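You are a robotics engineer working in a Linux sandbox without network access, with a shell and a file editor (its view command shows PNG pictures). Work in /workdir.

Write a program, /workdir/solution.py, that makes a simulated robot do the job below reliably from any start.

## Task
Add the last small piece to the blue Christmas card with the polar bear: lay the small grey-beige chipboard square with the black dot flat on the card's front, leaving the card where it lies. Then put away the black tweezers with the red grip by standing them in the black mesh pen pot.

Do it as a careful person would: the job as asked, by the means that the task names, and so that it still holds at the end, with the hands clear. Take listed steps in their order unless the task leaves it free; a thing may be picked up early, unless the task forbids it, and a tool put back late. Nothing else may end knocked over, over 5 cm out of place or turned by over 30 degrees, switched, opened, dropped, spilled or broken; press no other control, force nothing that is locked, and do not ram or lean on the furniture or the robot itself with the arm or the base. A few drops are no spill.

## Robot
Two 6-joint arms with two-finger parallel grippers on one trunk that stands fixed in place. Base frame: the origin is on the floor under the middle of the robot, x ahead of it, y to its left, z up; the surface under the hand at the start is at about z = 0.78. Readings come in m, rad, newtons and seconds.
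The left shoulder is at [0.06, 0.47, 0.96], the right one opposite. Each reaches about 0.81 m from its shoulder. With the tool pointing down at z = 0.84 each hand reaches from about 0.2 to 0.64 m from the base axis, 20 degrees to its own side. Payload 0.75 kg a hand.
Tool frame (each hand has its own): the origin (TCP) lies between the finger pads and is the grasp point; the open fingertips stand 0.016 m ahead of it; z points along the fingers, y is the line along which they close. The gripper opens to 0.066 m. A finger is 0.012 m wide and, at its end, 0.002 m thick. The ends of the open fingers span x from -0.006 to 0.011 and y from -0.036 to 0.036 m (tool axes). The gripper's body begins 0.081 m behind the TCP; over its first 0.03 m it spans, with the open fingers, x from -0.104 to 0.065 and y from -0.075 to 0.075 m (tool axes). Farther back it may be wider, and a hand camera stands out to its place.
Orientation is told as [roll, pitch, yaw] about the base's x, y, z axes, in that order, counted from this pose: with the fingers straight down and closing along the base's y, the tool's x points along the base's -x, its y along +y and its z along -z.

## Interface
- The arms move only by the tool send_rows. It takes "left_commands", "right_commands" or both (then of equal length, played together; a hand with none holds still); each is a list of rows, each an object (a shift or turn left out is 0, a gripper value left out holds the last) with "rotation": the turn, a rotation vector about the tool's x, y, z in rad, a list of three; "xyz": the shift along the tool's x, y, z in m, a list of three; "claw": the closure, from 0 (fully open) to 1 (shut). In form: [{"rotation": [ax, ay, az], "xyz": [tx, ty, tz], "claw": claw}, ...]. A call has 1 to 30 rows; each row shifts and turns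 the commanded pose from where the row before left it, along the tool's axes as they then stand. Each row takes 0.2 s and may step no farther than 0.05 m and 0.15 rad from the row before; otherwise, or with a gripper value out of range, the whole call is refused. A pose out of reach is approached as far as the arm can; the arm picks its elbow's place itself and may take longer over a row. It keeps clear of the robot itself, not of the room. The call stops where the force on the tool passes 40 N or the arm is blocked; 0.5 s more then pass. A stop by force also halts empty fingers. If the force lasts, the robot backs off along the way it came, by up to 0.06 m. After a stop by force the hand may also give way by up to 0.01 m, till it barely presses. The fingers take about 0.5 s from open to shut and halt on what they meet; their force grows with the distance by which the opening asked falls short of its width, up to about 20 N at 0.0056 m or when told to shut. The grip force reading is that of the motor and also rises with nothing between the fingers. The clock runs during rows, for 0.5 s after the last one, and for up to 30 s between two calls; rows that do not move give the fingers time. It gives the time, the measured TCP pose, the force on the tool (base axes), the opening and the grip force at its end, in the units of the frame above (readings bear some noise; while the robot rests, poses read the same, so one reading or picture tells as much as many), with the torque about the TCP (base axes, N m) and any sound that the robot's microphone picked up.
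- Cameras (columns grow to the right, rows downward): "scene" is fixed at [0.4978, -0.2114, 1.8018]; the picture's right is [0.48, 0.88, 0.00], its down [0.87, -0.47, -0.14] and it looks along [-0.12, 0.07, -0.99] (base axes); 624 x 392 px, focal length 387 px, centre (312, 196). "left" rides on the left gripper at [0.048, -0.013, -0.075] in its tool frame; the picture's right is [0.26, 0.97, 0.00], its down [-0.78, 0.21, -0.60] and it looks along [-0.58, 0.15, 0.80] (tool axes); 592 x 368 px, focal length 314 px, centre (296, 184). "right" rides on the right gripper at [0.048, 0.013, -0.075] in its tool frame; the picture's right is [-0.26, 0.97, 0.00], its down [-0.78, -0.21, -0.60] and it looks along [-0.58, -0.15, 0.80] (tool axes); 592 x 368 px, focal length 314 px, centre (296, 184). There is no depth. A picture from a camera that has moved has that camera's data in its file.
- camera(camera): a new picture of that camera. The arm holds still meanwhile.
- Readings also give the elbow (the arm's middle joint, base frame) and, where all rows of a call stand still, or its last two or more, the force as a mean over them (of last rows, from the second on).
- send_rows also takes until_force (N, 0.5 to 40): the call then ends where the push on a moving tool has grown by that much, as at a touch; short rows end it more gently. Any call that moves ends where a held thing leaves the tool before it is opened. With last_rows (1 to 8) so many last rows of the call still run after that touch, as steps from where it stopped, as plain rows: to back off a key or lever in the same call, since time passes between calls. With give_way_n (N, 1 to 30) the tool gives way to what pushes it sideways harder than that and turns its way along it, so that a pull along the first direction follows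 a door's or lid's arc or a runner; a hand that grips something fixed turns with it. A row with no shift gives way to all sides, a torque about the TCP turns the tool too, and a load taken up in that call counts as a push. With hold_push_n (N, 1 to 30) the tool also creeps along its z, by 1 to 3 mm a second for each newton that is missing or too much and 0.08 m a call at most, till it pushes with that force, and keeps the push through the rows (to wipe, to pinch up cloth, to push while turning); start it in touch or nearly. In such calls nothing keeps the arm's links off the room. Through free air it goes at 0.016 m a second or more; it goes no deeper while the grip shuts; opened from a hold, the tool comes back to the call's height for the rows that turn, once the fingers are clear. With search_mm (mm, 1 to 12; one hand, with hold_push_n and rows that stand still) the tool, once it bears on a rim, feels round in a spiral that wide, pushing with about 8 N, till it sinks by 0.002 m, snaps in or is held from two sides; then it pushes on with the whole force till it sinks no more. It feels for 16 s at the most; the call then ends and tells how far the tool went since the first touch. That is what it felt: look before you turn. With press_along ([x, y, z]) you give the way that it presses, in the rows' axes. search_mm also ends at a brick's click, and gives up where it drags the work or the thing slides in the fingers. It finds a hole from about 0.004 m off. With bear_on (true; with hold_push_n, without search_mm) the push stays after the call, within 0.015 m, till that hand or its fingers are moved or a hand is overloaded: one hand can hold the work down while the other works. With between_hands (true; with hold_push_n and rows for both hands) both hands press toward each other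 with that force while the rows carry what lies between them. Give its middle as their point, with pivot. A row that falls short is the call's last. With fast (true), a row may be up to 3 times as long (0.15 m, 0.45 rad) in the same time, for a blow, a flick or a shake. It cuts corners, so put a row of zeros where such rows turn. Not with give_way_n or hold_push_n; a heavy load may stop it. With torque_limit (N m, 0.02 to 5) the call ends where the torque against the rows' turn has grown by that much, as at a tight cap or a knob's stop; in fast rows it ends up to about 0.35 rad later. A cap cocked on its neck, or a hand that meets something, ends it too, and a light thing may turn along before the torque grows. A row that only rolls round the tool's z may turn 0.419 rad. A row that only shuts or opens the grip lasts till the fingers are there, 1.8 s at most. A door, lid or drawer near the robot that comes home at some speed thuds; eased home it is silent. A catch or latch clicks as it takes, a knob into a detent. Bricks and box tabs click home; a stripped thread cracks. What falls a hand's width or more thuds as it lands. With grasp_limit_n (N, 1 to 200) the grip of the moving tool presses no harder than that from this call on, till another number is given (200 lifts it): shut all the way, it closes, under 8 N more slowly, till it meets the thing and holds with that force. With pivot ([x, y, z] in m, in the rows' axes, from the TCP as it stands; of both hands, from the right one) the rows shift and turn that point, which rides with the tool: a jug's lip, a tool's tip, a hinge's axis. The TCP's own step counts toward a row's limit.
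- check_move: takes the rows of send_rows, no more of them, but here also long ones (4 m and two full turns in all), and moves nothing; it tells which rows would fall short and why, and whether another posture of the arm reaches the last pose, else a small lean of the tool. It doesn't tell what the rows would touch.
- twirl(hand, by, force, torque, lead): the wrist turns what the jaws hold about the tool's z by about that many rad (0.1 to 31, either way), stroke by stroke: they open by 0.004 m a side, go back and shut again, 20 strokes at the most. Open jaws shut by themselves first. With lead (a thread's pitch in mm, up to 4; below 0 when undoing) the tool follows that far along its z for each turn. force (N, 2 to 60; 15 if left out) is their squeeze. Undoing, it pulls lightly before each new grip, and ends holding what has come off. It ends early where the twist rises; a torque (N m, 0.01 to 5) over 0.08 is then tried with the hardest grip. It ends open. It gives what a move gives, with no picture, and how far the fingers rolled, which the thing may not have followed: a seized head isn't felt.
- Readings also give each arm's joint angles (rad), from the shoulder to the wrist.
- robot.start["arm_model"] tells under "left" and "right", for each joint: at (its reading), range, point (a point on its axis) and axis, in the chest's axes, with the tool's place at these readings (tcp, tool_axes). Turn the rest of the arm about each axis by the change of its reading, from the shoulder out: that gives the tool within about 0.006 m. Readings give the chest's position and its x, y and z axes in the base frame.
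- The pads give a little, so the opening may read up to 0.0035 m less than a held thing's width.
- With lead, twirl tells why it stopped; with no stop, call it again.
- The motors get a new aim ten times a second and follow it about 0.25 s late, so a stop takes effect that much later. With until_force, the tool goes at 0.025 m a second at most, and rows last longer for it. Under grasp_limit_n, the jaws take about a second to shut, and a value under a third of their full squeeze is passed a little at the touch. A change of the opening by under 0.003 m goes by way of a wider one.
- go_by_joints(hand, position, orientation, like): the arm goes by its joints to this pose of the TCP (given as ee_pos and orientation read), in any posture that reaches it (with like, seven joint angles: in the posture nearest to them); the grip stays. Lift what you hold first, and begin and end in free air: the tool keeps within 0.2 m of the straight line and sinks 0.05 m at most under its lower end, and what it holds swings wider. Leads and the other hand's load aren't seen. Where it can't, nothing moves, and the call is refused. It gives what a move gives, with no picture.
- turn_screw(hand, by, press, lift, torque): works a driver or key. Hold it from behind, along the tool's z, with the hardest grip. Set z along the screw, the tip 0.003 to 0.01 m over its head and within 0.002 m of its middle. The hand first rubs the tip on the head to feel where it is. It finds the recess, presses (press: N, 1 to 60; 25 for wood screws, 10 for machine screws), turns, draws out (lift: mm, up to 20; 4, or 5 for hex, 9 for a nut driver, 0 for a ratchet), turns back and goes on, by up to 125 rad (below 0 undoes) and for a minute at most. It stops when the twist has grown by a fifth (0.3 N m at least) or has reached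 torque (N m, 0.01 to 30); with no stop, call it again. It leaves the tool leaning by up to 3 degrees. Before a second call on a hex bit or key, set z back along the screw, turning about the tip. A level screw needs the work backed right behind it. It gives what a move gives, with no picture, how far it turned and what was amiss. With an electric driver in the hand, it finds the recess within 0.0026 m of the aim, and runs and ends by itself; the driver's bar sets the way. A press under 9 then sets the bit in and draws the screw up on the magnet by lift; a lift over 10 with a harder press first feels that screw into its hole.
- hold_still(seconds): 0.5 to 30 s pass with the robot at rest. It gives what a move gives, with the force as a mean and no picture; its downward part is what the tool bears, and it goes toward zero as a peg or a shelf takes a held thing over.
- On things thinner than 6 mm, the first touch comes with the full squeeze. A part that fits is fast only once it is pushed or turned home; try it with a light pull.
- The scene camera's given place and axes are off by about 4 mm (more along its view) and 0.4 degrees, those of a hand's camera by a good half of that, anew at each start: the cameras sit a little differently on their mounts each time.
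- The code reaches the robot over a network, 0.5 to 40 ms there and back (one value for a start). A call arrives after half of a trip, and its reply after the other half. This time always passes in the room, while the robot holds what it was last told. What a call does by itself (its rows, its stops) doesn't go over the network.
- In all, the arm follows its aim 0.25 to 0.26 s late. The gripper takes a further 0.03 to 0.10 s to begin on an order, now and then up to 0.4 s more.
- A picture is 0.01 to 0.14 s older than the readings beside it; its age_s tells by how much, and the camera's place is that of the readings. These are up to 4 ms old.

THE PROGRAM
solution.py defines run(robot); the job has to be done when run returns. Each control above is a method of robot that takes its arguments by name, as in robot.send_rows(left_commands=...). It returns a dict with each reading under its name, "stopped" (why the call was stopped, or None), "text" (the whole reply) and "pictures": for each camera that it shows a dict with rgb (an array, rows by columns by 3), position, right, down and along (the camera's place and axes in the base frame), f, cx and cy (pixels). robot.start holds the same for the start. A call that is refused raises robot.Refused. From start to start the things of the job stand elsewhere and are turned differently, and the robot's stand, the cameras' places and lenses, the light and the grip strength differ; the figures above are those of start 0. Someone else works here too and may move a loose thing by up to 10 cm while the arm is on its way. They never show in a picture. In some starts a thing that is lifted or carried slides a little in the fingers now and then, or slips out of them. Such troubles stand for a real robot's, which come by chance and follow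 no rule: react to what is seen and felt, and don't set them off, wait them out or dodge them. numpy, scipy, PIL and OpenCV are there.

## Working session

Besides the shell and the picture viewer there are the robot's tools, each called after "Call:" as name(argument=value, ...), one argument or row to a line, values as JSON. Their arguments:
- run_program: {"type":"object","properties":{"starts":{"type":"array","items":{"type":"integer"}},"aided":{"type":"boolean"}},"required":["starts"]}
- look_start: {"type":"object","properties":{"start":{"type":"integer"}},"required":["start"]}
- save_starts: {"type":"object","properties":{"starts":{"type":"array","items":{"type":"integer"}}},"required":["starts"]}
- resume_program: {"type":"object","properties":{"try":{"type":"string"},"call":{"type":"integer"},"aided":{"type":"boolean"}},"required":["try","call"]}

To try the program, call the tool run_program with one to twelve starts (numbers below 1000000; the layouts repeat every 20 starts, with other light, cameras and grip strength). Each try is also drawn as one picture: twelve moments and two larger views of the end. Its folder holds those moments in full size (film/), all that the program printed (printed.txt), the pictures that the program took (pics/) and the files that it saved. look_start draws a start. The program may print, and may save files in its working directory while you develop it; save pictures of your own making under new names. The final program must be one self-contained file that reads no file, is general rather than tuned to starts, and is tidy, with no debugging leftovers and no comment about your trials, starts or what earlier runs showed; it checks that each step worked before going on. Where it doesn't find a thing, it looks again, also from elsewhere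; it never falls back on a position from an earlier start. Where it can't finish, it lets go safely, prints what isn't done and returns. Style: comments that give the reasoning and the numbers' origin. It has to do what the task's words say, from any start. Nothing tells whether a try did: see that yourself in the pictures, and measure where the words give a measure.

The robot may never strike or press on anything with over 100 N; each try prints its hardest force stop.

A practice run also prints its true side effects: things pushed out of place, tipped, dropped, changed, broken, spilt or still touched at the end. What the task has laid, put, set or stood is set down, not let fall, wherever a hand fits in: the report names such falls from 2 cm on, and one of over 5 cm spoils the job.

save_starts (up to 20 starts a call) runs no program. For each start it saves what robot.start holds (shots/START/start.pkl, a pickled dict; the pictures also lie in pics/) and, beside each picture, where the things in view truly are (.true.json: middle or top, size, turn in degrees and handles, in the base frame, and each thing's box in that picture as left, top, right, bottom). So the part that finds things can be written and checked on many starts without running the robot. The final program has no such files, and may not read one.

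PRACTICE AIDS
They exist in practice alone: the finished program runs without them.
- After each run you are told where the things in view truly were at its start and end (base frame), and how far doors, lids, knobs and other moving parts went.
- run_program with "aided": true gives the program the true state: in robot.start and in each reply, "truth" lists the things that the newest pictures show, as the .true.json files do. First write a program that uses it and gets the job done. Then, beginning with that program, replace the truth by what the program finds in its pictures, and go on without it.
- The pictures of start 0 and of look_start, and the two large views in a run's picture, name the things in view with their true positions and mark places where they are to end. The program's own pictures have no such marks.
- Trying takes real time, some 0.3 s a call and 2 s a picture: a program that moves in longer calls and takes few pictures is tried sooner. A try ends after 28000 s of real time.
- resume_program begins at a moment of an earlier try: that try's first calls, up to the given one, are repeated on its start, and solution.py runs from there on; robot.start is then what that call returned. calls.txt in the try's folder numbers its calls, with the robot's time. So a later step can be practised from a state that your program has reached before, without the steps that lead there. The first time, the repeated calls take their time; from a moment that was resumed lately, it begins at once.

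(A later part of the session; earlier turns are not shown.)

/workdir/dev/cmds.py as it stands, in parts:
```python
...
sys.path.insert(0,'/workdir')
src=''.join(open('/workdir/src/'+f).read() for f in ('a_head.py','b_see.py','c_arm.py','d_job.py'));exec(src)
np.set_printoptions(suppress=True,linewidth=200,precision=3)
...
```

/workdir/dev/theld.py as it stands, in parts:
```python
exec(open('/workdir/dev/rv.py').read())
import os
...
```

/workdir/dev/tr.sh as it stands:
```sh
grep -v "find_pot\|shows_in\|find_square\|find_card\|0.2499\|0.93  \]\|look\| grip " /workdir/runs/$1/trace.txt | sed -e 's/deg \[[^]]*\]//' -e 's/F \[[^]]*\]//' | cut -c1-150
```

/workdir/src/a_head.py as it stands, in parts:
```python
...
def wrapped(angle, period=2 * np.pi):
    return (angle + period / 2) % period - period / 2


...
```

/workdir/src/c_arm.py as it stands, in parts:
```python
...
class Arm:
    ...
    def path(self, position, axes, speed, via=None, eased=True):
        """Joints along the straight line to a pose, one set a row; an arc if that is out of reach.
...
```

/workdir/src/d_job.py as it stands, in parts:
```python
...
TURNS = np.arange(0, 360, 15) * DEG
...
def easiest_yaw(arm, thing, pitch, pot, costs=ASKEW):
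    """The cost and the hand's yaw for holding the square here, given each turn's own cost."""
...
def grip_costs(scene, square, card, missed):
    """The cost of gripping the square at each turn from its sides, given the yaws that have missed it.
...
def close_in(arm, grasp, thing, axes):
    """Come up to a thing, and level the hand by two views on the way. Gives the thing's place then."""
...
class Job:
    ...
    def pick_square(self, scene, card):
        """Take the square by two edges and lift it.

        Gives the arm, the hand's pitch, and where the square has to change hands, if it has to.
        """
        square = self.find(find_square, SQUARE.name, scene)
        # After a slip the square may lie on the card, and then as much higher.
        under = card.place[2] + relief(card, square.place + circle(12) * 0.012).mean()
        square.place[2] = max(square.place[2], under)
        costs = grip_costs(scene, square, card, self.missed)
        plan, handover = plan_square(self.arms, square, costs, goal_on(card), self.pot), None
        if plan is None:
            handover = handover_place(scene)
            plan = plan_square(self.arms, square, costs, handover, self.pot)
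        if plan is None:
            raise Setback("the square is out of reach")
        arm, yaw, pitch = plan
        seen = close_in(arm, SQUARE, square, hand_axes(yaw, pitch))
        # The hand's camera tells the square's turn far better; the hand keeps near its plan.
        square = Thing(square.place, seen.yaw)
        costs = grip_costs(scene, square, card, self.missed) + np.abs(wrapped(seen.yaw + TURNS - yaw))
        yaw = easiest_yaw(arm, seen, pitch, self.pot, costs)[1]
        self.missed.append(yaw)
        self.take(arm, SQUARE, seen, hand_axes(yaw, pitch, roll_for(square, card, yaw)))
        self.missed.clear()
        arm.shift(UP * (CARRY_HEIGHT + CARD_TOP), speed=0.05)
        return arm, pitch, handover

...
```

```bash
cd /workdir && python3 - <<'E'
import sys
sys.path.insert(0,'/workdir/dev'); from sub import sub
sub('d_job.py',[("""        arm, yaw, pitch = plan
        seen = close_in(""","""        arm, yaw, pitch = plan
        missed, self.missed = self.missed, [*self.missed, yaw]
        seen = close_in("""),
("""        costs = grip_costs(scene, square, card, self.missed) + np.abs(wrapped(seen.yaw + TURNS - yaw))
        yaw = easiest_yaw(arm, seen, pitch, self.pot, costs)[1]
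        self.missed.append(yaw)
""","""        costs = grip_costs(scene, square, card, missed) + np.abs(wrapped(seen.yaw + TURNS - yaw))
        yaw = self.missed[-1] = easiest_yaw(arm, seen, pitch, self.pot, costs)[1]
""")])
E
cat dev/twslips.py | head -30; timeout 550 python3 dev/twslips.py 2>&1 | tail -50 | cut -c1-200
```

```text
import sys,glob,pickle,numpy as np
tot=0
for d in sorted(glob.glob('/workdir/runs/0[1-9]*')):
    try: L=pickle.load(open(d+'/log.pkl','rb'))
    except Exception: continue
    last={};out=[];first={}
    if 'truth' not in L[0]['r']: continue
    tot+=1;pend=None
    for e in L:
        for t in e['r'].get('truth',[]): last[t['name']]=t; first.setdefault(t['name'],t)
        kw=e.get('kw',{})
        if 'tweezers' not in last: continue
        s=last['tweezers']
        if e.get('cam')=='scene' and pend:
            o=np.subtract(s['centre'],first['tweezers']['centre'])*1e3
            out.append(f"SLIP#{pend[0]} z{pend[1]:.2f} scene#{e['n']} ({o[0]:.0f},{o[1]:.0f},{o[2]:.0f}) y{s['yaw']} t{s['tilt']}"); pend=None
        if e['tag']!='send_rows': continue
        side='left' if 'left_commands' in kw else 'right'
        p=np.array(e['r'][side+'_ee_pos'])
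        near=np.linalg.norm(p[:2]-last['chipboard square']['centre'][:2])<0.04 and p[2]<0.84
        if e['r'].get('stopped') and 'left the tool' in e['r']['stopped'] and not near: pend=e['n'],p[2]
    if out: print(d[-12:],' '.join(out))
print(tot)
s/010_start1 SLIP#87 z0.92 scene#99 (4,-17,-1) y-103.0 t0 SLIP#131 z0.87 scene#145 (-9,3,4) y-117.0 t180 SLIP#188 z0.91 scene#200 (-19,-9,4) y-98.0 t179
s/011_start0 SLIP#85 z0.94 scene#95 (-39,2,0) y-90.0 t1
s/011_start1 SLIP#134 z0.86 scene#145 (-23,-18,0) y-109.0 t1
/013_start35 SLIP#19 z0.81 scene#30 (0,0,0) y-99.0 t2 SLIP#110 z0.82 scene#120 (4,3,-1) y-105.0 t0
/014_start46 SLIP#114 z0.84 scene#126 (-5,48,4) y161.0 t180
/014_start51 SLIP#113 z0.84 scene#123 (10,14,-1) y-103.0 t0 SLIP#175 z1.05 scene#183 (-346,-38,-3) y-120.0 t58
/014_start59 SLIP#104 z0.82 scene#114 (6,-1,-1) y-101.0 t0 SLIP#137 z0.85 scene#147 (-31,-58,-1) y-96.0 t0
029_start119 SLIP#56 z0.82 scene#66 (-2,5,0) y-92.0 t2
030_start124 SLIP#85 z0.85 scene#96 (-10,-61,-1) y-102.0 t0
030_start134 SLIP#80 z0.85 scene#94 (-29,-42,0) y-114.0 t1
031_start141 SLIP#64 z0.82 scene#74 (8,-2,-1) y-107.0 t0 SLIP#109 z0.83 scene#120 (22,-2,-1) y-108.0 t0 SLIP#145 z0.92 scene#159 (-71,-130,3) y-132.0 t90
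038_start152 SLIP#109 z0.85 scene#116 (-28,-60,-1) y-93.0 t0
038_start156 SLIP#72 z0.84 scene#83 (-27,-29,3) y-95.0 t91
044_start156 SLIP#118 z0.83 scene#130 (-8,-26,0) y-107.0 t1
046_start160 SLIP#85 z0.83 scene#97 (0,2,0) y-101.0 t2
046_start166 SLIP#79 z0.90 scene#88 (-221,-188,87) y142.0 t6
052_start174 SLIP#115 z0.83 scene#129 (15,89,-1) y-118.0 t0
054_start174 SLIP#136 z0.81 scene#149 (12,86,-1) y-96.0 t0 SLIP#239 z0.81 scene#254 (31,81,3) y-103.0 t90
056_start174 SLIP#13 z0.84 scene#25 (2,75,-1) y-101.0 t0
060_start183 SLIP#78 z0.87 scene#91 (-90,-124,0) y-86.0 t0 SLIP#110 z0.83 scene#120 (-91,-145,0) y-87.0 t1 SLIP#138 z0.84 scene#148 (-96,-198,-1) y-96.0 t0
060_start187 SLIP#112 z0.86 scene#124 (-37,-49,4) y-108.0 t179
060_start190 SLIP#58 z0.97 scene#66 (-224,-141,-2) y-88.0 t180
064_start194 SLIP#119 z0.85 scene#130 (-5,-63,-1) y-104.0 t0
064_start199 SLIP#58 z0.99 scene#69 (-209,-41,-6) y127.0 t3
064_start205 SLIP#90 z0.85 scene#102 (-23,-16,0) y-99.0 t0 SLIP#120 z0.84 scene#132 (-6,-84,4) y-108.0 t180 SLIP#156 z0.82 scene#169 (-16,-86,3) y-105.0 t90
067_start207 SLIP#95 z0.96 scene#104 (-222,-157,-6) y-173.0 t3
067_start208 SLIP#57 z0.85 scene#69 (-30,-38,3) y-99.0 t90 SLIP#198 z0.84 scene#208 (23,-129,4) y-65.0 t180
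067_start216 SLIP#62 z0.83 scene#74 (-7,3,0) y-111.0 t0
076_start227 SLIP#54 z0.83 scene#66 (-17,7,4) y-114.0 t178
076_start229 SLIP#69 z0.98 scene#78 (-232,36,-7) y117.0 t0
076_start236 SLIP#83 z0.83 scene#94 (-16,28,-1) y-114.0 t0
076_start238 SLIP#57 z0.82 scene#67 (10,-6,-1) y-114.0 t0
079_start236 SLIP#479 z0.85 scene#493 (0,0,0) y-99.0 t2
079_start238 SLIP#20 z0.81 scene#31 (0,0,0) y-99.0 t2 SLIP#48 z0.84 scene#61 (0,0,0) y-99.0 t2
242
```

```bash
cd /workdir; ls; wc src/*; ./build.sh dev; cat build.sh
```

```text
build.sh
dev
pics
res.sh
runs
shots
solution.py
src
src_bak1
src_bak10
src_bak11
src_bak12
src_bak2
src_bak3
src_bak4
src_bak5
src_bak6
src_bak7
src_bak8
src_bak9
start0
  124   730  4910 src/a_head.py
  407  2762 20355 src/b_see.py
  336  2149 17855 src/c_arm.py
  644  4232 32737 src/d_job.py
   28   250  1904 src/z_awk.py
   37   234  1960 src/z_card.py
   67   355  3294 src/z_dev.py
   33   280  2056 src/z_exp.py
   24   117  1035 src/z_hover.py
   16   122   908 src/z_lean.py
   16   115   877 src/z_probe.py
    8    31   334 src/z_res.py
 1740 11377 88225 total
1578 solution.py
#!/bin/bash
# ./build.sh dev  -> with tracing;  ./build.sh -> final
cd /workdir; cat src/a_head.py src/b_see.py src/c_arm.py src/d_job.py > solution.py
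[ "$1" = dev ] && cat src/z_dev.py >> solution.py
python3 -c "import solution"; wc -l solution.py
```

Call:
run_program(
  starts=[239,240,241,242,243,244,245,246,247,248,249,250],
  aided=true,
)

```text
start 239: the program ran to its end; ended at 306 s after 166 calls; force stops 0; side effects: none; picture: runs/080_start239/film.png
truly, at the start (base frame, m): chipboard square middle [0.377, 0.17, 0.781], turned 31.0 degrees; tweezers middle [0.688, -0.189, 0.791], turned -99.0 degrees; pen pot middle [0.425, -0.243, 0.829], turned 155.0 degrees; card front middle [0.395, -0.04, 0.782], turned to -0.0 degrees (shut 0.0, open 172.0); ribbon bow middle [0.424, -0.053, 0.786], turned to -0.0 degrees (shut -4.0, open 60.0); ribbon bow middle [0.454, -0.054, 0.783], turned to -4.5 degrees (shut -9.0, open 60.0); wax pick middle [0.587, 0.013, 0.79], turned 99.0 degrees; pointed paper snowflake middle [0.608, -0.33, 0.786], turned -82.0 degrees; pick cap middle [0.641, -0.23, 0.791], turned 69.0 degrees; feathery paper snowflake middle [0.637, -0.182, 0.786], turned -72.0 degrees
truly, at the end (base frame, m): chipboard square middle [0.38, -0.046, 0.785], turned -116.0 degrees; tweezers middle [0.406, -0.238, 0.839], turned 162.0 degrees; pen pot middle [0.425, -0.244, 0.829], turned 154.0 degrees; tweezer grip middle [0.408, -0.24, 0.847], turned to -0.0 degrees (shut 0.0, open 4.0); card offcut middle [0.525, 0.594, 0.784], turned -95.0 degrees; card offcut middle [0.525, 0.618, 0.784], turned -91.0 degrees; scrap tray middle [0.525, 0.63, 0.792], turned -90.0 degrees; card offcut middle [0.525, 0.642, 0.784], turned -87.0 degrees; card offcut middle [0.525, 0.666, 0.784], turned -83.0 degrees
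truly, parts that move: card front turns from 0 (shut) to 172 (open) degrees: -0 at the start, -0 to -0 on the way, -0 at the end; ribbon bow turns from -4 (shut) to 60 (open) degrees: -0 at the start, -0 to -0 on the way, -0 at the end; ribbon bow turns from -9 (shut) to 60 (open) degrees: -4.5 at the start, -4.5 to -4.5 on the way, -4.5 at the end; tweezer grip turns from 0 (shut) to 4 (open) degrees: -0 at the start, -0 to 0.4 on the way, -0 at the end; sequin box lid turns from 0 (shut) to 150 (open) degrees: -0 at the start, -0 to -0 on the way, -0 at the end; ribbon bow turns from -4 (shut) to 60 (open) degrees: 0.1 at the start, 0.1 to 0.1 on the way, 0.1 at the end; ribbon bow turns from -9 (shut) to 60 (open) degrees: -3.9 at the start, -4.3 to -3.9 on the way, -4.3 at the end; ribbon bow turns from -4 (shut) to 60 (open) degrees: 0.2 at the start, 0.2 to 0.2 on the way, 0.2 at the end
Setback: stopped in row 5 (left hand): the held thing left the tool; the commanded pose is now the measured one
Setback: stopped in row 26 (right hand): the held thing left the tool; the commanded pose is now the measured one
Setback: stopped in row 12 (right hand): the held thing left the tool; the commanded pose is now the measured one

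start 240: the program ran to its end; ended at 132 s after 70 calls; force stops 0; side effects: none; picture: runs/080_start240/film.png
truly, at the start (base frame, m): chipboard square middle [0.379, -0.01, 0.781], turned 29.0 degrees; tweezers middle [0.688, -0.189, 0.791], turned -99.0 degrees; pen pot middle [0.4, -0.276, 0.829], turned -44.0 degrees; card front middle [0.374, -0.136, 0.782], turned to -0.0 degrees (shut 0.0, open 172.0); ribbon bow middle [0.371, -0.167, 0.786], turned to -0.0 degrees (shut -4.0, open 60.0); ribbon bow middle [0.379, -0.196, 0.783], turned to -4.5 degrees (shut -9.0, open 60.0); wax pick middle [0.587, 0.013, 0.79], turned 99.0 degrees
truly, at the end (base frame, m): chipboard square middle [0.364, -0.124, 0.785], turned 88.0 degrees; tweezers middle [0.394, -0.272, 0.831], turned -151.0 degrees; pen pot middle [0.4, -0.276, 0.829], turned -44.0 degrees; tweezer grip middle [0.395, -0.276, 0.838], turned to -0.0 degrees (shut 0.0, open 4.0); card offcut middle [0.525, 0.594, 0.784], turned -95.0 degrees; card offcut middle [0.525, 0.618, 0.784], turned -91.0 degrees; scrap tray middle [0.525, 0.63, 0.792], turned -90.0 degrees; card offcut middle [0.525, 0.642, 0.784], turned -87.0 degrees; card offcut middle [0.525, 0.666, 0.784], turned -83.0 degrees
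truly, parts that move: card front turns from 0 (shut) to 172 (open) degrees: -0 at the start, -0 to -0 on the way, -0 at the end; ribbon bow turns from -4 (shut) to 60 (open) degrees: -0 at the start, -3.7 to -0 on the way, -3.2 at the end; ribbon bow turns from -9 (shut) to 60 (open) degrees: -4.5 at the start, -4.5 to -3.7 on the way, -3.7 at the end; tweezer grip turns from 0 (shut) to 4 (open) degrees: -0 at the start, -0 to -0 on the way, -0 at the end; sequin box lid turns from 0 (shut) to 150 (open) degrees: -0 at the start, -0 to -0 on the way, -0 at the end; ribbon bow turns from -4 (shut) to 60 (open) degrees: -3.1 at the start, -3.1 to -2.6 on the way, -2.6 at the end; ribbon bow turns from -9 (shut) to 60 (open) degrees: -4 at the start, -4 to -4 on the way, -4 at the end; ribbon bow turns from -9 (shut) to 60 (open) degrees: -4.5 at the start, -4.5 to -4.5 on the way, -4.5 at the end

start 241: the program ran to its end; ended at 265 s after 150 calls; force stops 0; side effects: none; picture: runs/080_start241/film.png
truly, at the start (base frame, m): chipboard square middle [0.404, 0.144, 0.781], turned -39.0 degrees; tweezers middle [0.688, -0.189, 0.791], turned -99.0 degrees; pen pot middle [0.355, -0.306, 0.829], turned 70.0 degrees; card front middle [0.394, 0.001, 0.782], turned to -0.0 degrees (shut 0.0, open 172.0); ribbon bow middle [0.41, -0.025, 0.786], turned to -0.0 degrees (shut -4.0, open 60.0); ribbon bow middle [0.436, -0.042, 0.783], turned to -4.5 degrees (shut -9.0, open 60.0); wax pick middle [0.587, 0.013, 0.79], turned 99.0 degrees
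truly, at the end (base frame, m): chipboard square middle [0.373, 0.005, 0.785], turned -53.0 degrees; christmas card middle [0.395, 0.002, 0.78], turned 125.0 degrees; tweezers middle [0.342, -0.306, 0.831], turned -121.0 degrees; pen pot middle [0.355, -0.309, 0.829], turned 70.0 degrees; tweezer grip middle [0.345, -0.309, 0.839], turned to -0.0 degrees (shut 0.0, open 4.0)
truly, parts that move: card front turns from 0 (shut) to 172 (open) degrees: -0 at the start, -0 to -0 on the way, -0 at the end; ribbon bow turns from -4 (shut) to 60 (open) degrees: -0 at the start, -0 to 0.1 on the way, 0.1 at the end; ribbon bow turns from -9 (shut) to 60 (open) degrees: -4.5 at the start, -4.5 to -4.1 on the way, -4.5 at the end; tweezer grip turns from 0 (shut) to 4 (open) degrees: -0 at the start, -0 to -0 on the way, -0 at the end; sequin box lid turns from 0 (shut) to 150 (open) degrees: -0 at the start, -0 to -0 on the way, -0 at the end; ribbon bow turns from -9 (shut) to 60 (open) degrees: -4.5 at the start, -4.5 to -4.5 on the way, -4.5 at the end
Setback: stopped in row 5 (left hand): the held thing left the tool; the commanded pose is now the measured one
Setback: the hand does not see the tweezers at the same place as before
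Setback: the tweezers had to be pulled nearer first

start 242: the program ran to its end; ended at 125 s after 72 calls; force stops 0; side effects: none; picture: runs/080_start242/film.png
truly, at the start (base frame, m): chipboard square middle [0.391, 0.155, 0.781], turned 160.0 degrees; tweezers middle [0.688, -0.189, 0.791], turned -99.0 degrees; pen pot middle [0.365, -0.376, 0.829], turned -160.0 degrees; ribbon bow middle [0.366, -0.008, 0.786], turned to -0.0 degrees (shut -4.0, open 60.0); ribbon bow middle [0.341, -0.025, 0.783], turned to -4.5 degrees (shut -9.0, open 60.0); card front middle [0.396, -0.002, 0.782], turned to -0.0 degrees (shut 0.0, open 172.0); wax pick middle [0.587, 0.013, 0.79], turned 99.0 degrees
truly, at the end (base frame, m): chipboard square middle [0.408, 0.019, 0.785], turned 104.0 degrees; tweezers middle [0.341, -0.386, 0.841], turned -154.0 degrees; pen pot middle [0.365, -0.376, 0.829], turned -159.0 degrees; tweezer grip middle [0.344, -0.385, 0.849], turned to -0.0 degrees (shut 0.0, open 4.0); card offcut middle [0.525, 0.618, 0.784], turned -91.0 degrees; scrap tray middle [0.525, 0.63, 0.792], turned -90.0 degrees; card offcut middle [0.525, 0.642, 0.784], turned -87.0 degrees
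truly, parts that move: ribbon bow turns from -4 (shut) to 60 (open) degrees: -0 at the start, -0 to 0.1 on the way, 0.1 at the end; ribbon bow turns from -9 (shut) to 60 (open) degrees: -4.5 at the start, -4.5 to -4.1 on the way, -4.5 at the end; card front turns from 0 (shut) to 172 (open) degrees: -0 at the start, -0 to -0 on the way, -0 at the end; tweezer grip turns from 0 (shut) to 4 (open) degrees: -0 at the start, -0 to 0.1 on the way, -0 at the end; sequin box lid turns from 0 (shut) to 150 (open) degrees: -0 at the start, -0 to -0 on the way, -0 at the end

start 243: the program ran to its end; ended at 536 s after 322 calls; force stops 1, the hardest at 40 N; side effects: none; picture: runs/080_start243/film.png
truly, at the start (base frame, m): chipboard square middle [0.383, 0.049, 0.781], turned -1.0 degrees; tweezers middle [0.688, -0.189, 0.791], turned -99.0 degrees; pen pot middle [0.321, -0.287, 0.829], turned -111.0 degrees; card front middle [0.388, -0.069, 0.782], turned to -0.0 degrees (shut 0.0, open 172.0); ribbon bow middle [0.419, -0.066, 0.786], turned to -0.0 degrees (shut -4.0, open 60.0); ribbon bow middle [0.446, -0.051, 0.783], turned to -4.5 degrees (shut -9.0, open 60.0); pointed paper snowflake middle [0.608, -0.33, 0.786], turned -82.0 degrees; pick cap middle [0.641, -0.23, 0.791], turned 69.0 degrees; wax pick middle [0.587, 0.013, 0.79], turned 99.0 degrees; feathery paper snowflake middle [0.637, -0.182, 0.786], turned -72.0 degrees; pointed paper snowflake middle [0.661, -0.228, 0.786], turned -70.0 degrees; tweezer grip middle [0.686, -0.196, 0.796], turned to -0.0 degrees (shut 0.0, open 4.0); gift tag middle [0.639, -0.505, 0.78], turned -94.0 degrees; glue bottle middle [0.73, -0.219, 0.811], turned 0.0 degrees
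truly, at the end (base frame, m): chipboard square middle [0.374, -0.088, 0.785], turned 7.0 degrees; christmas card middle [0.382, -0.065, 0.78], turned -172.0 degrees; tweezers middle [0.309, -0.285, 0.83], turned -163.0 degrees; pen pot middle [0.314, -0.29, 0.829], turned -110.0 degrees; tweezer grip middle [0.307, -0.291, 0.837], turned to -0.0 degrees (shut 0.0, open 4.0)
truly, parts that move: card front turns from 0 (shut) to 172 (open) degrees: -0 at the start, -0 to -0 on the way, -0 at the end; ribbon bow turns from -4 (shut) to 60 (open) degrees: -0 at the start, -0 to -0 on the way, 0 at the end; ribbon bow turns from -9 (shut) to 60 (open) degrees: -4.5 at the start, -4.5 to -3.7 on the way, -3.7 at the end; tweezer grip turns from 0 (shut) to 4 (open) degrees: -0 at the start, -0 to 1.8 on the way, -0 at the end; sequin box lid turns from 0 (shut) to 150 (open) degrees: -0 at the start, -0 to -0 on the way, -0 at the end; ribbon bow turns from -4 (shut) to 60 (open) degrees: 0.2 at the start, 0.2 to 0.2 on the way, 0.2 at the end; ribbon bow turns from -9 (shut) to 60 (open) degrees: -3.9 at the start, -3.9 to -3.9 on the way, -3.9 at the end; ribbon bow turns from -4 (shut) to 60 (open) degrees: 0.5 at the start, 0.4 to 0.5 on the way, 0.4 at the end
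Setback: the fingers are 0 mm apart and do not hold the square
Setback: stopped in row 9 (left hand): the held thing left the tool; the commanded pose is now the measured one
Setback: the fingers are 0 mm apart and do not hold the tweezers
Setback: stopped in row 2 (right hand): the force on the tool passed its limit at 40 N (the readings are from after the stop); the
Setback: stopped in row 12 (right hand): the held thing left the tool; the commanded pose is now the measured one
Setback: stopped in row 4 (right hand): the held thing left the tool; the commanded pose is now the measured one
Setback: stopped in row 4 (right hand): the held thing left the tool; the commanded pose is now the measured one

start 244: the program ran to its end; ended at 130 s after 71 calls; force stops 0; side effects: none; picture: runs/080_start244/film.png
truly, at the start (base frame, m): chipboard square middle [0.397, 0.176, 0.781], turned -56.0 degrees; tweezers middle [0.688, -0.189, 0.791], turned -99.0 degrees; pen pot middle [0.422, -0.325, 0.829], turned -126.0 degrees; card front middle [0.393, 0.021, 0.782], turned to -0.0 degrees (shut 0.0, open 172.0); ribbon bow middle [0.406, -0.007, 0.786], turned to -0.0 degrees (shut -4.0, open 60.0); ribbon bow middle [0.428, -0.028, 0.783], turned to -4.5 degrees (shut -9.0, open 60.0); pointed paper snowflake middle [0.608, -0.33, 0.786], turned -82.0 degrees; pick cap middle [0.641, -0.23, 0.791], turned 69.0 degrees; feathery paper snowflake middle [0.637, -0.182, 0.786], turned -72.0 degrees; pointed paper snowflake middle [0.661, -0.228, 0.786], turned -70.0 degrees; tweezer grip middle [0.686, -0.196, 0.796], turned to -0.0 degrees (shut 0.0, open 4.0); wax pick middle [0.587, 0.013, 0.79], turned 99.0 degrees; glue bottle middle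 [0.73, -0.219, 0.811], turned 0.0 degrees; nozzle cap middle [0.728, -0.147, 0.811], turned -10.0 degrees; gift tag middle [0.639, -0.505, 0.78], turned -94.0 degrees
truly, at the end (base frame, m): chipboard square middle [0.372, 0.026, 0.785], turned -63.0 degrees; christmas card middle [0.394, 0.021, 0.78], turned 117.0 degrees; tweezers middle [0.421, -0.321, 0.831], turned 162.0 degrees; pen pot middle [0.422, -0.325, 0.829], turned -126.0 degrees; tweezer grip middle [0.416, -0.325, 0.837], turned to -0.0 degrees (shut 0.0, open 4.0)
truly, parts that move: card front turns from 0 (shut) to 172 (open) degrees: -0 at the start, -0 to -0 on the way, -0 at the end; ribbon bow turns from -4 (shut) to 60 (open) degrees: -0 at the start, -0 to 0.1 on the way, 0.1 at the end; ribbon bow turns from -9 (shut) to 60 (open) degrees: -4.5 at the start, -4.5 to -3.9 on the way, -4.5 at the end; tweezer grip turns from 0 (shut) to 4 (open) degrees: -0 at the start, -0 to -0 on the way, -0 at the end; sequin box lid turns from 0 (shut) to 150 (open) degrees: -0 at the start, -0 to -0 on the way, -0 at the end; ribbon bow turns from -9 (shut) to 60 (open) degrees: -4.5 at the start, -4.5 to -4.5 on the way, -4.5 at the end

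start 245: the program ran to its end; ended at 135 s after 73 calls; force stops 0; side effects: none; picture: runs/080_start245/film.png
truly, at the start (base frame, m): chipboard square middle [0.388, 0.221, 0.781], turned 165.0 degrees; tweezers middle [0.688, -0.189, 0.791], turned -99.0 degrees; pen pot middle [0.441, -0.239, 0.829], turned -70.0 degrees; ribbon bow middle [0.347, -0.086, 0.783], turned to -4.5 degrees (shut -9.0, open 60.0); ribbon bow middle [0.372, -0.069, 0.786], turned to -0.0 degrees (shut -4.0, open 60.0); card front middle [0.402, -0.063, 0.782], turned to -0.0 degrees (shut 0.0, open 172.0); pointed paper snowflake middle [0.608, -0.33, 0.786], turned -82.0 degrees; pick cap middle [0.641, -0.229, 0.791], turned 69.0 degrees; feathery paper snowflake middle [0.637, -0.182, 0.786], turned -72.0 degrees; wax pick middle [0.587, 0.013, 0.79], turned 99.0 degrees; pointed paper snowflake middle [0.661, -0.228, 0.786], turned -70.0 degrees; tweezer grip middle [0.686, -0.196, 0.796], turned to -0.0 degrees (shut 0.0, open 4.0); glue bottle middle [0.73, -0.219, 0.811], turned 0.0 degrees
truly, at the end (base frame, m): chipboard square middle [0.41, -0.032, 0.785], turned -165.0 degrees; tweezers middle [0.422, -0.224, 0.84], turned 152.0 degrees; pen pot middle [0.441, -0.239, 0.829], turned -70.0 degrees; tweezer grip middle [0.424, -0.226, 0.849], turned to -0.0 degrees (shut 0.0, open 4.0)
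truly, parts that move: ribbon bow turns from -9 (shut) to 60 (open) degrees: -4.5 at the start, -4.5 to -4.4 on the way, -4.5 at the end; ribbon bow turns from -4 (shut) to 60 (open) degrees: -0 at the start, -0 to 0.1 on the way, 0.1 at the end; card front turns from 0 (shut) to 172 (open) degrees: -0 at the start, -0 to -0 on the way, -0 at the end; tweezer grip turns from 0 (shut) to 4 (open) degrees: -0 at the start, -0 to -0 on the way, -0 at the end; sequin box lid turns from 0 (shut) to 150 (open) degrees: -0 at the start, -0 to -0 on the way, -0 at the end

start 246: the program ran to its end; ended at 130 s after 75 calls; force stops 0; side effects: none; picture: runs/080_start246/film.png
truly, at the start (base frame, m): chipboard square middle [0.379, 0.224, 0.781], turned -124.0 degrees; tweezers middle [0.688, -0.189, 0.791], turned -99.0 degrees; pen pot middle [0.442, -0.39, 0.829], turned -121.0 degrees; card front middle [0.384, 0.001, 0.782], turned to -0.0 degrees (shut 0.0, open 172.0); ribbon bow middle [0.412, 0.015, 0.786], turned to -0.0 degrees (shut -4.0, open 60.0); ribbon bow middle [0.431, 0.039, 0.783], turned to -4.5 degrees (shut -9.0, open 60.0); pointed paper snowflake middle [0.608, -0.33, 0.786], turned -82.0 degrees; pick cap middle [0.641, -0.229, 0.791], turned 69.0 degrees; feathery paper snowflake middle [0.637, -0.182, 0.786], turned -72.0 degrees; pointed paper snowflake middle [0.661, -0.228, 0.786], turned -70.0 degrees; wax pick middle [0.587, 0.013, 0.79], turned 99.0 degrees; tweezer grip middle [0.686, -0.196, 0.796], turned to -0.0 degrees (shut 0.0, open 4.0); glue bottle middle [0.73, -0.219, 0.811], turned 0.0 degrees; nozzle cap middle [0.728, -0.146, 0.811], turned -10.0 degrees
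truly, at the end (base frame, m): chipboard square middle [0.38, -0.019, 0.785], turned -149.0 degrees; tweezers middle [0.438, -0.393, 0.83], turned -92.0 degrees; pen pot middle [0.442, -0.39, 0.829], turned -121.0 degrees; tweezer grip middle [0.443, -0.396, 0.837], turned to -0.0 degrees (shut 0.0, open 4.0)
truly, parts that move: card front turns from 0 (shut) to 172 (open) degrees: -0 at the start, -0 to -0 on the way, -0 at the end; ribbon bow turns from -4 (shut) to 60 (open) degrees: -0 at the start, -0 to 0.1 on the way, 0.1 at the end; ribbon bow turns from -9 (shut) to 60 (open) degrees: -4.5 at the start, -4.5 to -4.3 on the way, -4.5 at the end; tweezer grip turns from 0 (shut) to 4 (open) degrees: -0 at the start, -0 to -0 on the way, -0 at the end; sequin box lid turns from 0 (shut) to 150 (open) degrees: -0 at the start, -0 to -0 on the way, -0 at the end; ribbon bow turns from -4 (shut) to 60 (open) degrees: 0.1 at the start, 0.1 to 0.1 on the way, 0.1 at the end

start 247: the program ran to its end; ended at 245 s after 131 calls; force stops 0; side effects: none; picture: runs/080_start247/film.png
truly, at the start (base frame, m): chipboard square middle [0.41, 0.149, 0.781], turned -99.0 degrees; tweezers middle [0.688, -0.139, 0.791], turned -99.0 degrees; pen pot middle [0.324, -0.271, 0.829], turned -122.0 degrees; ribbon bow middle [0.385, -0.04, 0.786], turned to -0.0 degrees (shut -4.0, open 60.0); ribbon bow middle [0.355, -0.04, 0.783], turned to -4.5 degrees (shut -9.0, open 60.0); card front middle [0.413, -0.053, 0.782], turned to -0.0 degrees (shut 0.0, open 172.0); pointed paper snowflake middle [0.608, -0.28, 0.786], turned -82.0 degrees; pick cap middle [0.641, -0.18, 0.791], turned 69.0 degrees; feathery paper snowflake middle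 [0.637, -0.132, 0.786], turned -72.0 degrees; pointed paper snowflake middle [0.661, -0.178, 0.786], turned -70.0 degrees; wax pick middle [0.587, 0.063, 0.79], turned 99.0 degrees; tweezer grip middle [0.686, -0.146, 0.796], turned to -0.0 degrees (shut 0.0, open 4.0)
truly, at the end (base frame, m): chipboard square middle [0.43, -0.049, 0.785], turned -111.0 degrees; tweezers middle [0.318, -0.322, 0.83], turned 70.0 degrees; pen pot middle [0.311, -0.323, 0.829], turned -120.0 degrees; tweezer grip middle [0.314, -0.318, 0.837], turned to -0.0 degrees (shut 0.0, open 4.0)
truly, parts that move: ribbon bow turns from -4 (shut) to 60 (open) degrees: -0 at the start, -0 to 0.3 on the way, 0.3 at the end; ribbon bow turns from -9 (shut) to 60 (open) degrees: -4.5 at the start, -4.7 to -4.2 on the way, -4.7 at the end; card front turns from 0 (shut) to 172 (open) degrees: -0 at the start, -0 to -0 on the way, -0 at the end; tweezer grip turns from 0 (shut) to 4 (open) degrees: -0 at the start, -0 to 0.1 on the way, -0 at the end; sequin box lid turns from 0 (shut) to 150 (open) degrees: -0 at the start, -0 to -0 on the way, -0 at the end; ribbon bow turns from -4 (shut) to 60 (open) degrees: 0.1 at the start, 0.1 to 0.1 on the way, 0.1 at the end; ribbon bow turns from -9 (shut) to 60 (open) degrees: -4.4 at the start, -4.4 to -4.4 on the way, -4.4 at the end; ribbon bow turns from -4 (shut) to 60 (open) degrees: 0.3 at the start, -3.2 to 0.3 on the way, -3.2 at the end
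Setback: stopped in row 17 (left hand): the held thing left the tool; the commanded pose is now the measured one
Setback: stopped in row 19 (right hand): the held thing left the tool; the commanded pose is now the measured one

start 248: the program ran to its end; ended at 262 s after 133 calls; force stops 0; side effects: none; picture: runs/080_start248/film.png
truly, at the start (base frame, m): chipboard square middle [0.402, 0.107, 0.781], turned 41.0 degrees; tweezers middle [0.688, -0.189, 0.791], turned -99.0 degrees; pen pot middle [0.449, -0.304, 0.829], turned -33.0 degrees; ribbon bow middle [0.432, -0.081, 0.783], turned to -4.5 degrees (shut -9.0, open 60.0); ribbon bow middle [0.422, -0.11, 0.786], turned to -0.0 degrees (shut -4.0, open 60.0); card front middle [0.401, -0.133, 0.782], turned to -0.0 degrees (shut 0.0, open 172.0); wax pick middle [0.587, 0.013, 0.79], turned 99.0 degrees
truly, at the end (base frame, m): chipboard square middle [0.405, -0.144, 0.785], turned 51.0 degrees; tweezers middle [0.446, -0.3, 0.83], turned 156.0 degrees; pen pot middle [0.446, -0.308, 0.829], turned -34.0 degrees; tweezer grip middle [0.442, -0.303, 0.838], turned to -0.0 degrees (shut 0.0, open 4.0); card offcut middle [0.525, 0.618, 0.784], turned -91.0 degrees; scrap tray middle [0.525, 0.63, 0.792], turned -90.0 degrees; card offcut middle [0.525, 0.642, 0.784], turned -87.0 degrees; card offcut middle [0.525, 0.666, 0.784], turned -83.0 degrees
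truly, parts that move: ribbon bow turns from -9 (shut) to 60 (open) degrees: -4.5 at the start, -4.5 to -3.6 on the way, -3.6 at the end; ribbon bow turns from -4 (shut) to 60 (open) degrees: -0 at the start, -0 to 0.1 on the way, 0.1 at the end; card front turns from 0 (shut) to 172 (open) degrees: -0 at the start, -0 to -0 on the way, -0 at the end; tweezer grip turns from 0 (shut) to 4 (open) degrees: -0 at the start, -0 to -0 on the way, -0 at the end; sequin box lid turns from 0 (shut) to 150 (open) degrees: -0 at the start, -0 to -0 on the way, -0 at the end; ribbon bow turns from -9 (shut) to 60 (open) degrees: -3.7 at the start, -3.9 to -3.7 on the way, -3.9 at the end; ribbon bow turns from -4 (shut) to 60 (open) degrees: 0.1 at the start, 0.1 to 0.1 on the way, 0.1 at the end; ribbon bow turns from -4 (shut) to 60 (open) degrees: 0.1 at the start, 0.1 to 0.1 on the way, 0.1 at the end
Setback: stopped in row 28 (right hand): the held thing left the tool; the commanded pose is now the measured one
Setback: stopped in row 10 (right hand): the held thing left the tool; the commanded pose is now the measured one

start 249: the program ran to its end; ended at 227 s after 125 calls; force stops 0; side effects: none; picture: runs/080_start249/film.png
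truly, at the start (base frame, m): chipboard square middle [0.369, 0.217, 0.781], turned 180.0 degrees; tweezers middle [0.688, -0.189, 0.791], turned -99.0 degrees; pen pot middle [0.339, -0.24, 0.829], turned 168.0 degrees; ribbon bow middle [0.38, -0.062, 0.783], turned to -4.5 degrees (shut -9.0, open 60.0); ribbon bow middle [0.376, -0.032, 0.786], turned to -0.0 degrees (shut -4.0, open 60.0); card front middle [0.385, -0.002, 0.782], turned to -0.0 degrees (shut 0.0, open 172.0); wax pick middle [0.587, 0.013, 0.79], turned 99.0 degrees; feathery paper snowflake middle [0.637, -0.182, 0.786], turned -72.0 degrees; pick cap middle [0.641, -0.229, 0.791], turned 69.0 degrees; pointed paper snowflake middle [0.608, -0.33, 0.786], turned -82.0 degrees
truly, at the end (base frame, m): chipboard square middle [0.381, 0.008, 0.785], turned -105.0 degrees; tweezers middle [0.336, -0.237, 0.83], turned 173.0 degrees; pen pot middle [0.339, -0.24, 0.829], turned 168.0 degrees; tweezer grip middle [0.334, -0.24, 0.838], turned to -0.0 degrees (shut 0.0, open 4.0)
truly, parts that move: ribbon bow turns from -9 (shut) to 60 (open) degrees: -4.5 at the start, -4.5 to -4.4 on the way, -4.4 at the end; ribbon bow turns from -4 (shut) to 60 (open) degrees: -0 at the start, -0 to 0.1 on the way, 0.1 at the end; card front turns from 0 (shut) to 172 (open) degrees: -0 at the start, -0 to -0 on the way, -0 at the end; tweezer grip turns from 0 (shut) to 4 (open) degrees: -0 at the start, -0 to -0 on the way, -0 at the end; sequin box lid turns from 0 (shut) to 150 (open) degrees: -0 at the start, -0 to -0 on the way, -0 at the end; ribbon bow turns from -4 (shut) to 60 (open) degrees: 0.1 at the start, 0.1 to 0.1 on the way, 0.1 at the end; ribbon bow turns from -9 (shut) to 60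 (open) degrees: -4.3 at the start, -4.3 to -4.3 on the way, -4.3 at the end; ribbon bow turns from -4 (shut) to 60 (open) degrees: 0.3 at the start, -3.8 to 0.3 on the way, -3.6 at the end
Setback: stopped in row 17 (left hand): the held thing left the tool; the commanded pose is now the measured one
Setback: stopped in row 11 (right hand): the held thing left the tool; the commanded pose is now the measured one

start 250: the program ran to its end; ended at 122 s after 68 calls; force stops 0; side effects: none; picture: runs/080_start250/film.png
truly, at the start (base frame, m): chipboard square middle [0.378, 0.258, 0.781], turned 107.0 degrees; tweezers middle [0.688, -0.139, 0.791], turned -99.0 degrees; pen pot middle [0.428, -0.351, 0.829], turned -8.0 degrees; ribbon bow middle [0.331, 0.125, 0.783], turned to -4.5 degrees (shut -9.0, open 60.0); ribbon bow middle [0.357, 0.107, 0.786], turned to -0.0 degrees (shut -4.0, open 60.0); card front middle [0.373, 0.081, 0.782], turned to -0.0 degrees (shut 0.0, open 172.0); wax pick middle [0.587, 0.063, 0.79], turned 99.0 degrees; pointed paper snowflake middle [0.608, -0.28, 0.786], turned -82.0 degrees; pick cap middle [0.641, -0.179, 0.791], turned 69.0 degrees; feathery paper snowflake middle [0.637, -0.132, 0.786], turned -72.0 degrees
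truly, at the end (base frame, m): chipboard square middle [0.393, 0.078, 0.785], turned 126.0 degrees; pen pot middle [0.428, -0.351, 0.829], turned -8.0 degrees; tweezer grip middle [0.422, -0.368, 0.846], turned to -0.0 degrees (shut 0.0, open 4.0); card offcut middle [0.525, 0.644, 0.784], turned -95.0 degrees; card offcut middle [0.525, 0.668, 0.784], turned -91.0 degrees
truly, parts that move: ribbon bow turns from -9 (shut) to 60 (open) degrees: -4.5 at the start, -4.5 to -4.5 on the way, -4.5 at the end; ribbon bow turns from -4 (shut) to 60 (open) degrees: -0 at the start, -0 to 0.1 on the way, 0.1 at the end; card front turns from 0 (shut) to 172 (open) degrees: -0 at the start, -0 to -0 on the way, -0 at the end; tweezer grip turns from 0 (shut) to 4 (open) degrees: -0 at the start, -0 to 0.3 on the way, -0 at the end; sequin box lid turns from 0 (shut) to 150 (open) degrees: -0 at the start, -0 to -0 on the way, -0 at the end; ribbon bow turns from -9 (shut) to 60 (open) degrees: -4.1 at the start, -4.2 to -4 on the way, -4.2 at the end; ribbon bow turns from -4 (shut) to 60 (open) degrees: 0.1 at the start, 0.1 to 0.1 on the way, 0.1 at the end; ribbon bow turns from -9 (shut) to 60 (open) degrees: -4.5 at the start, -4.5 to -4.5 on the way, -4.5 at the end
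```

```bash
cd /workdir; sh dev/tr.sh runs/080_start247 | cut -c1-170 | tail -90
```

```text
grep: /workdir/runs/runs/080_start247/trace.txt: No such file or directory
```

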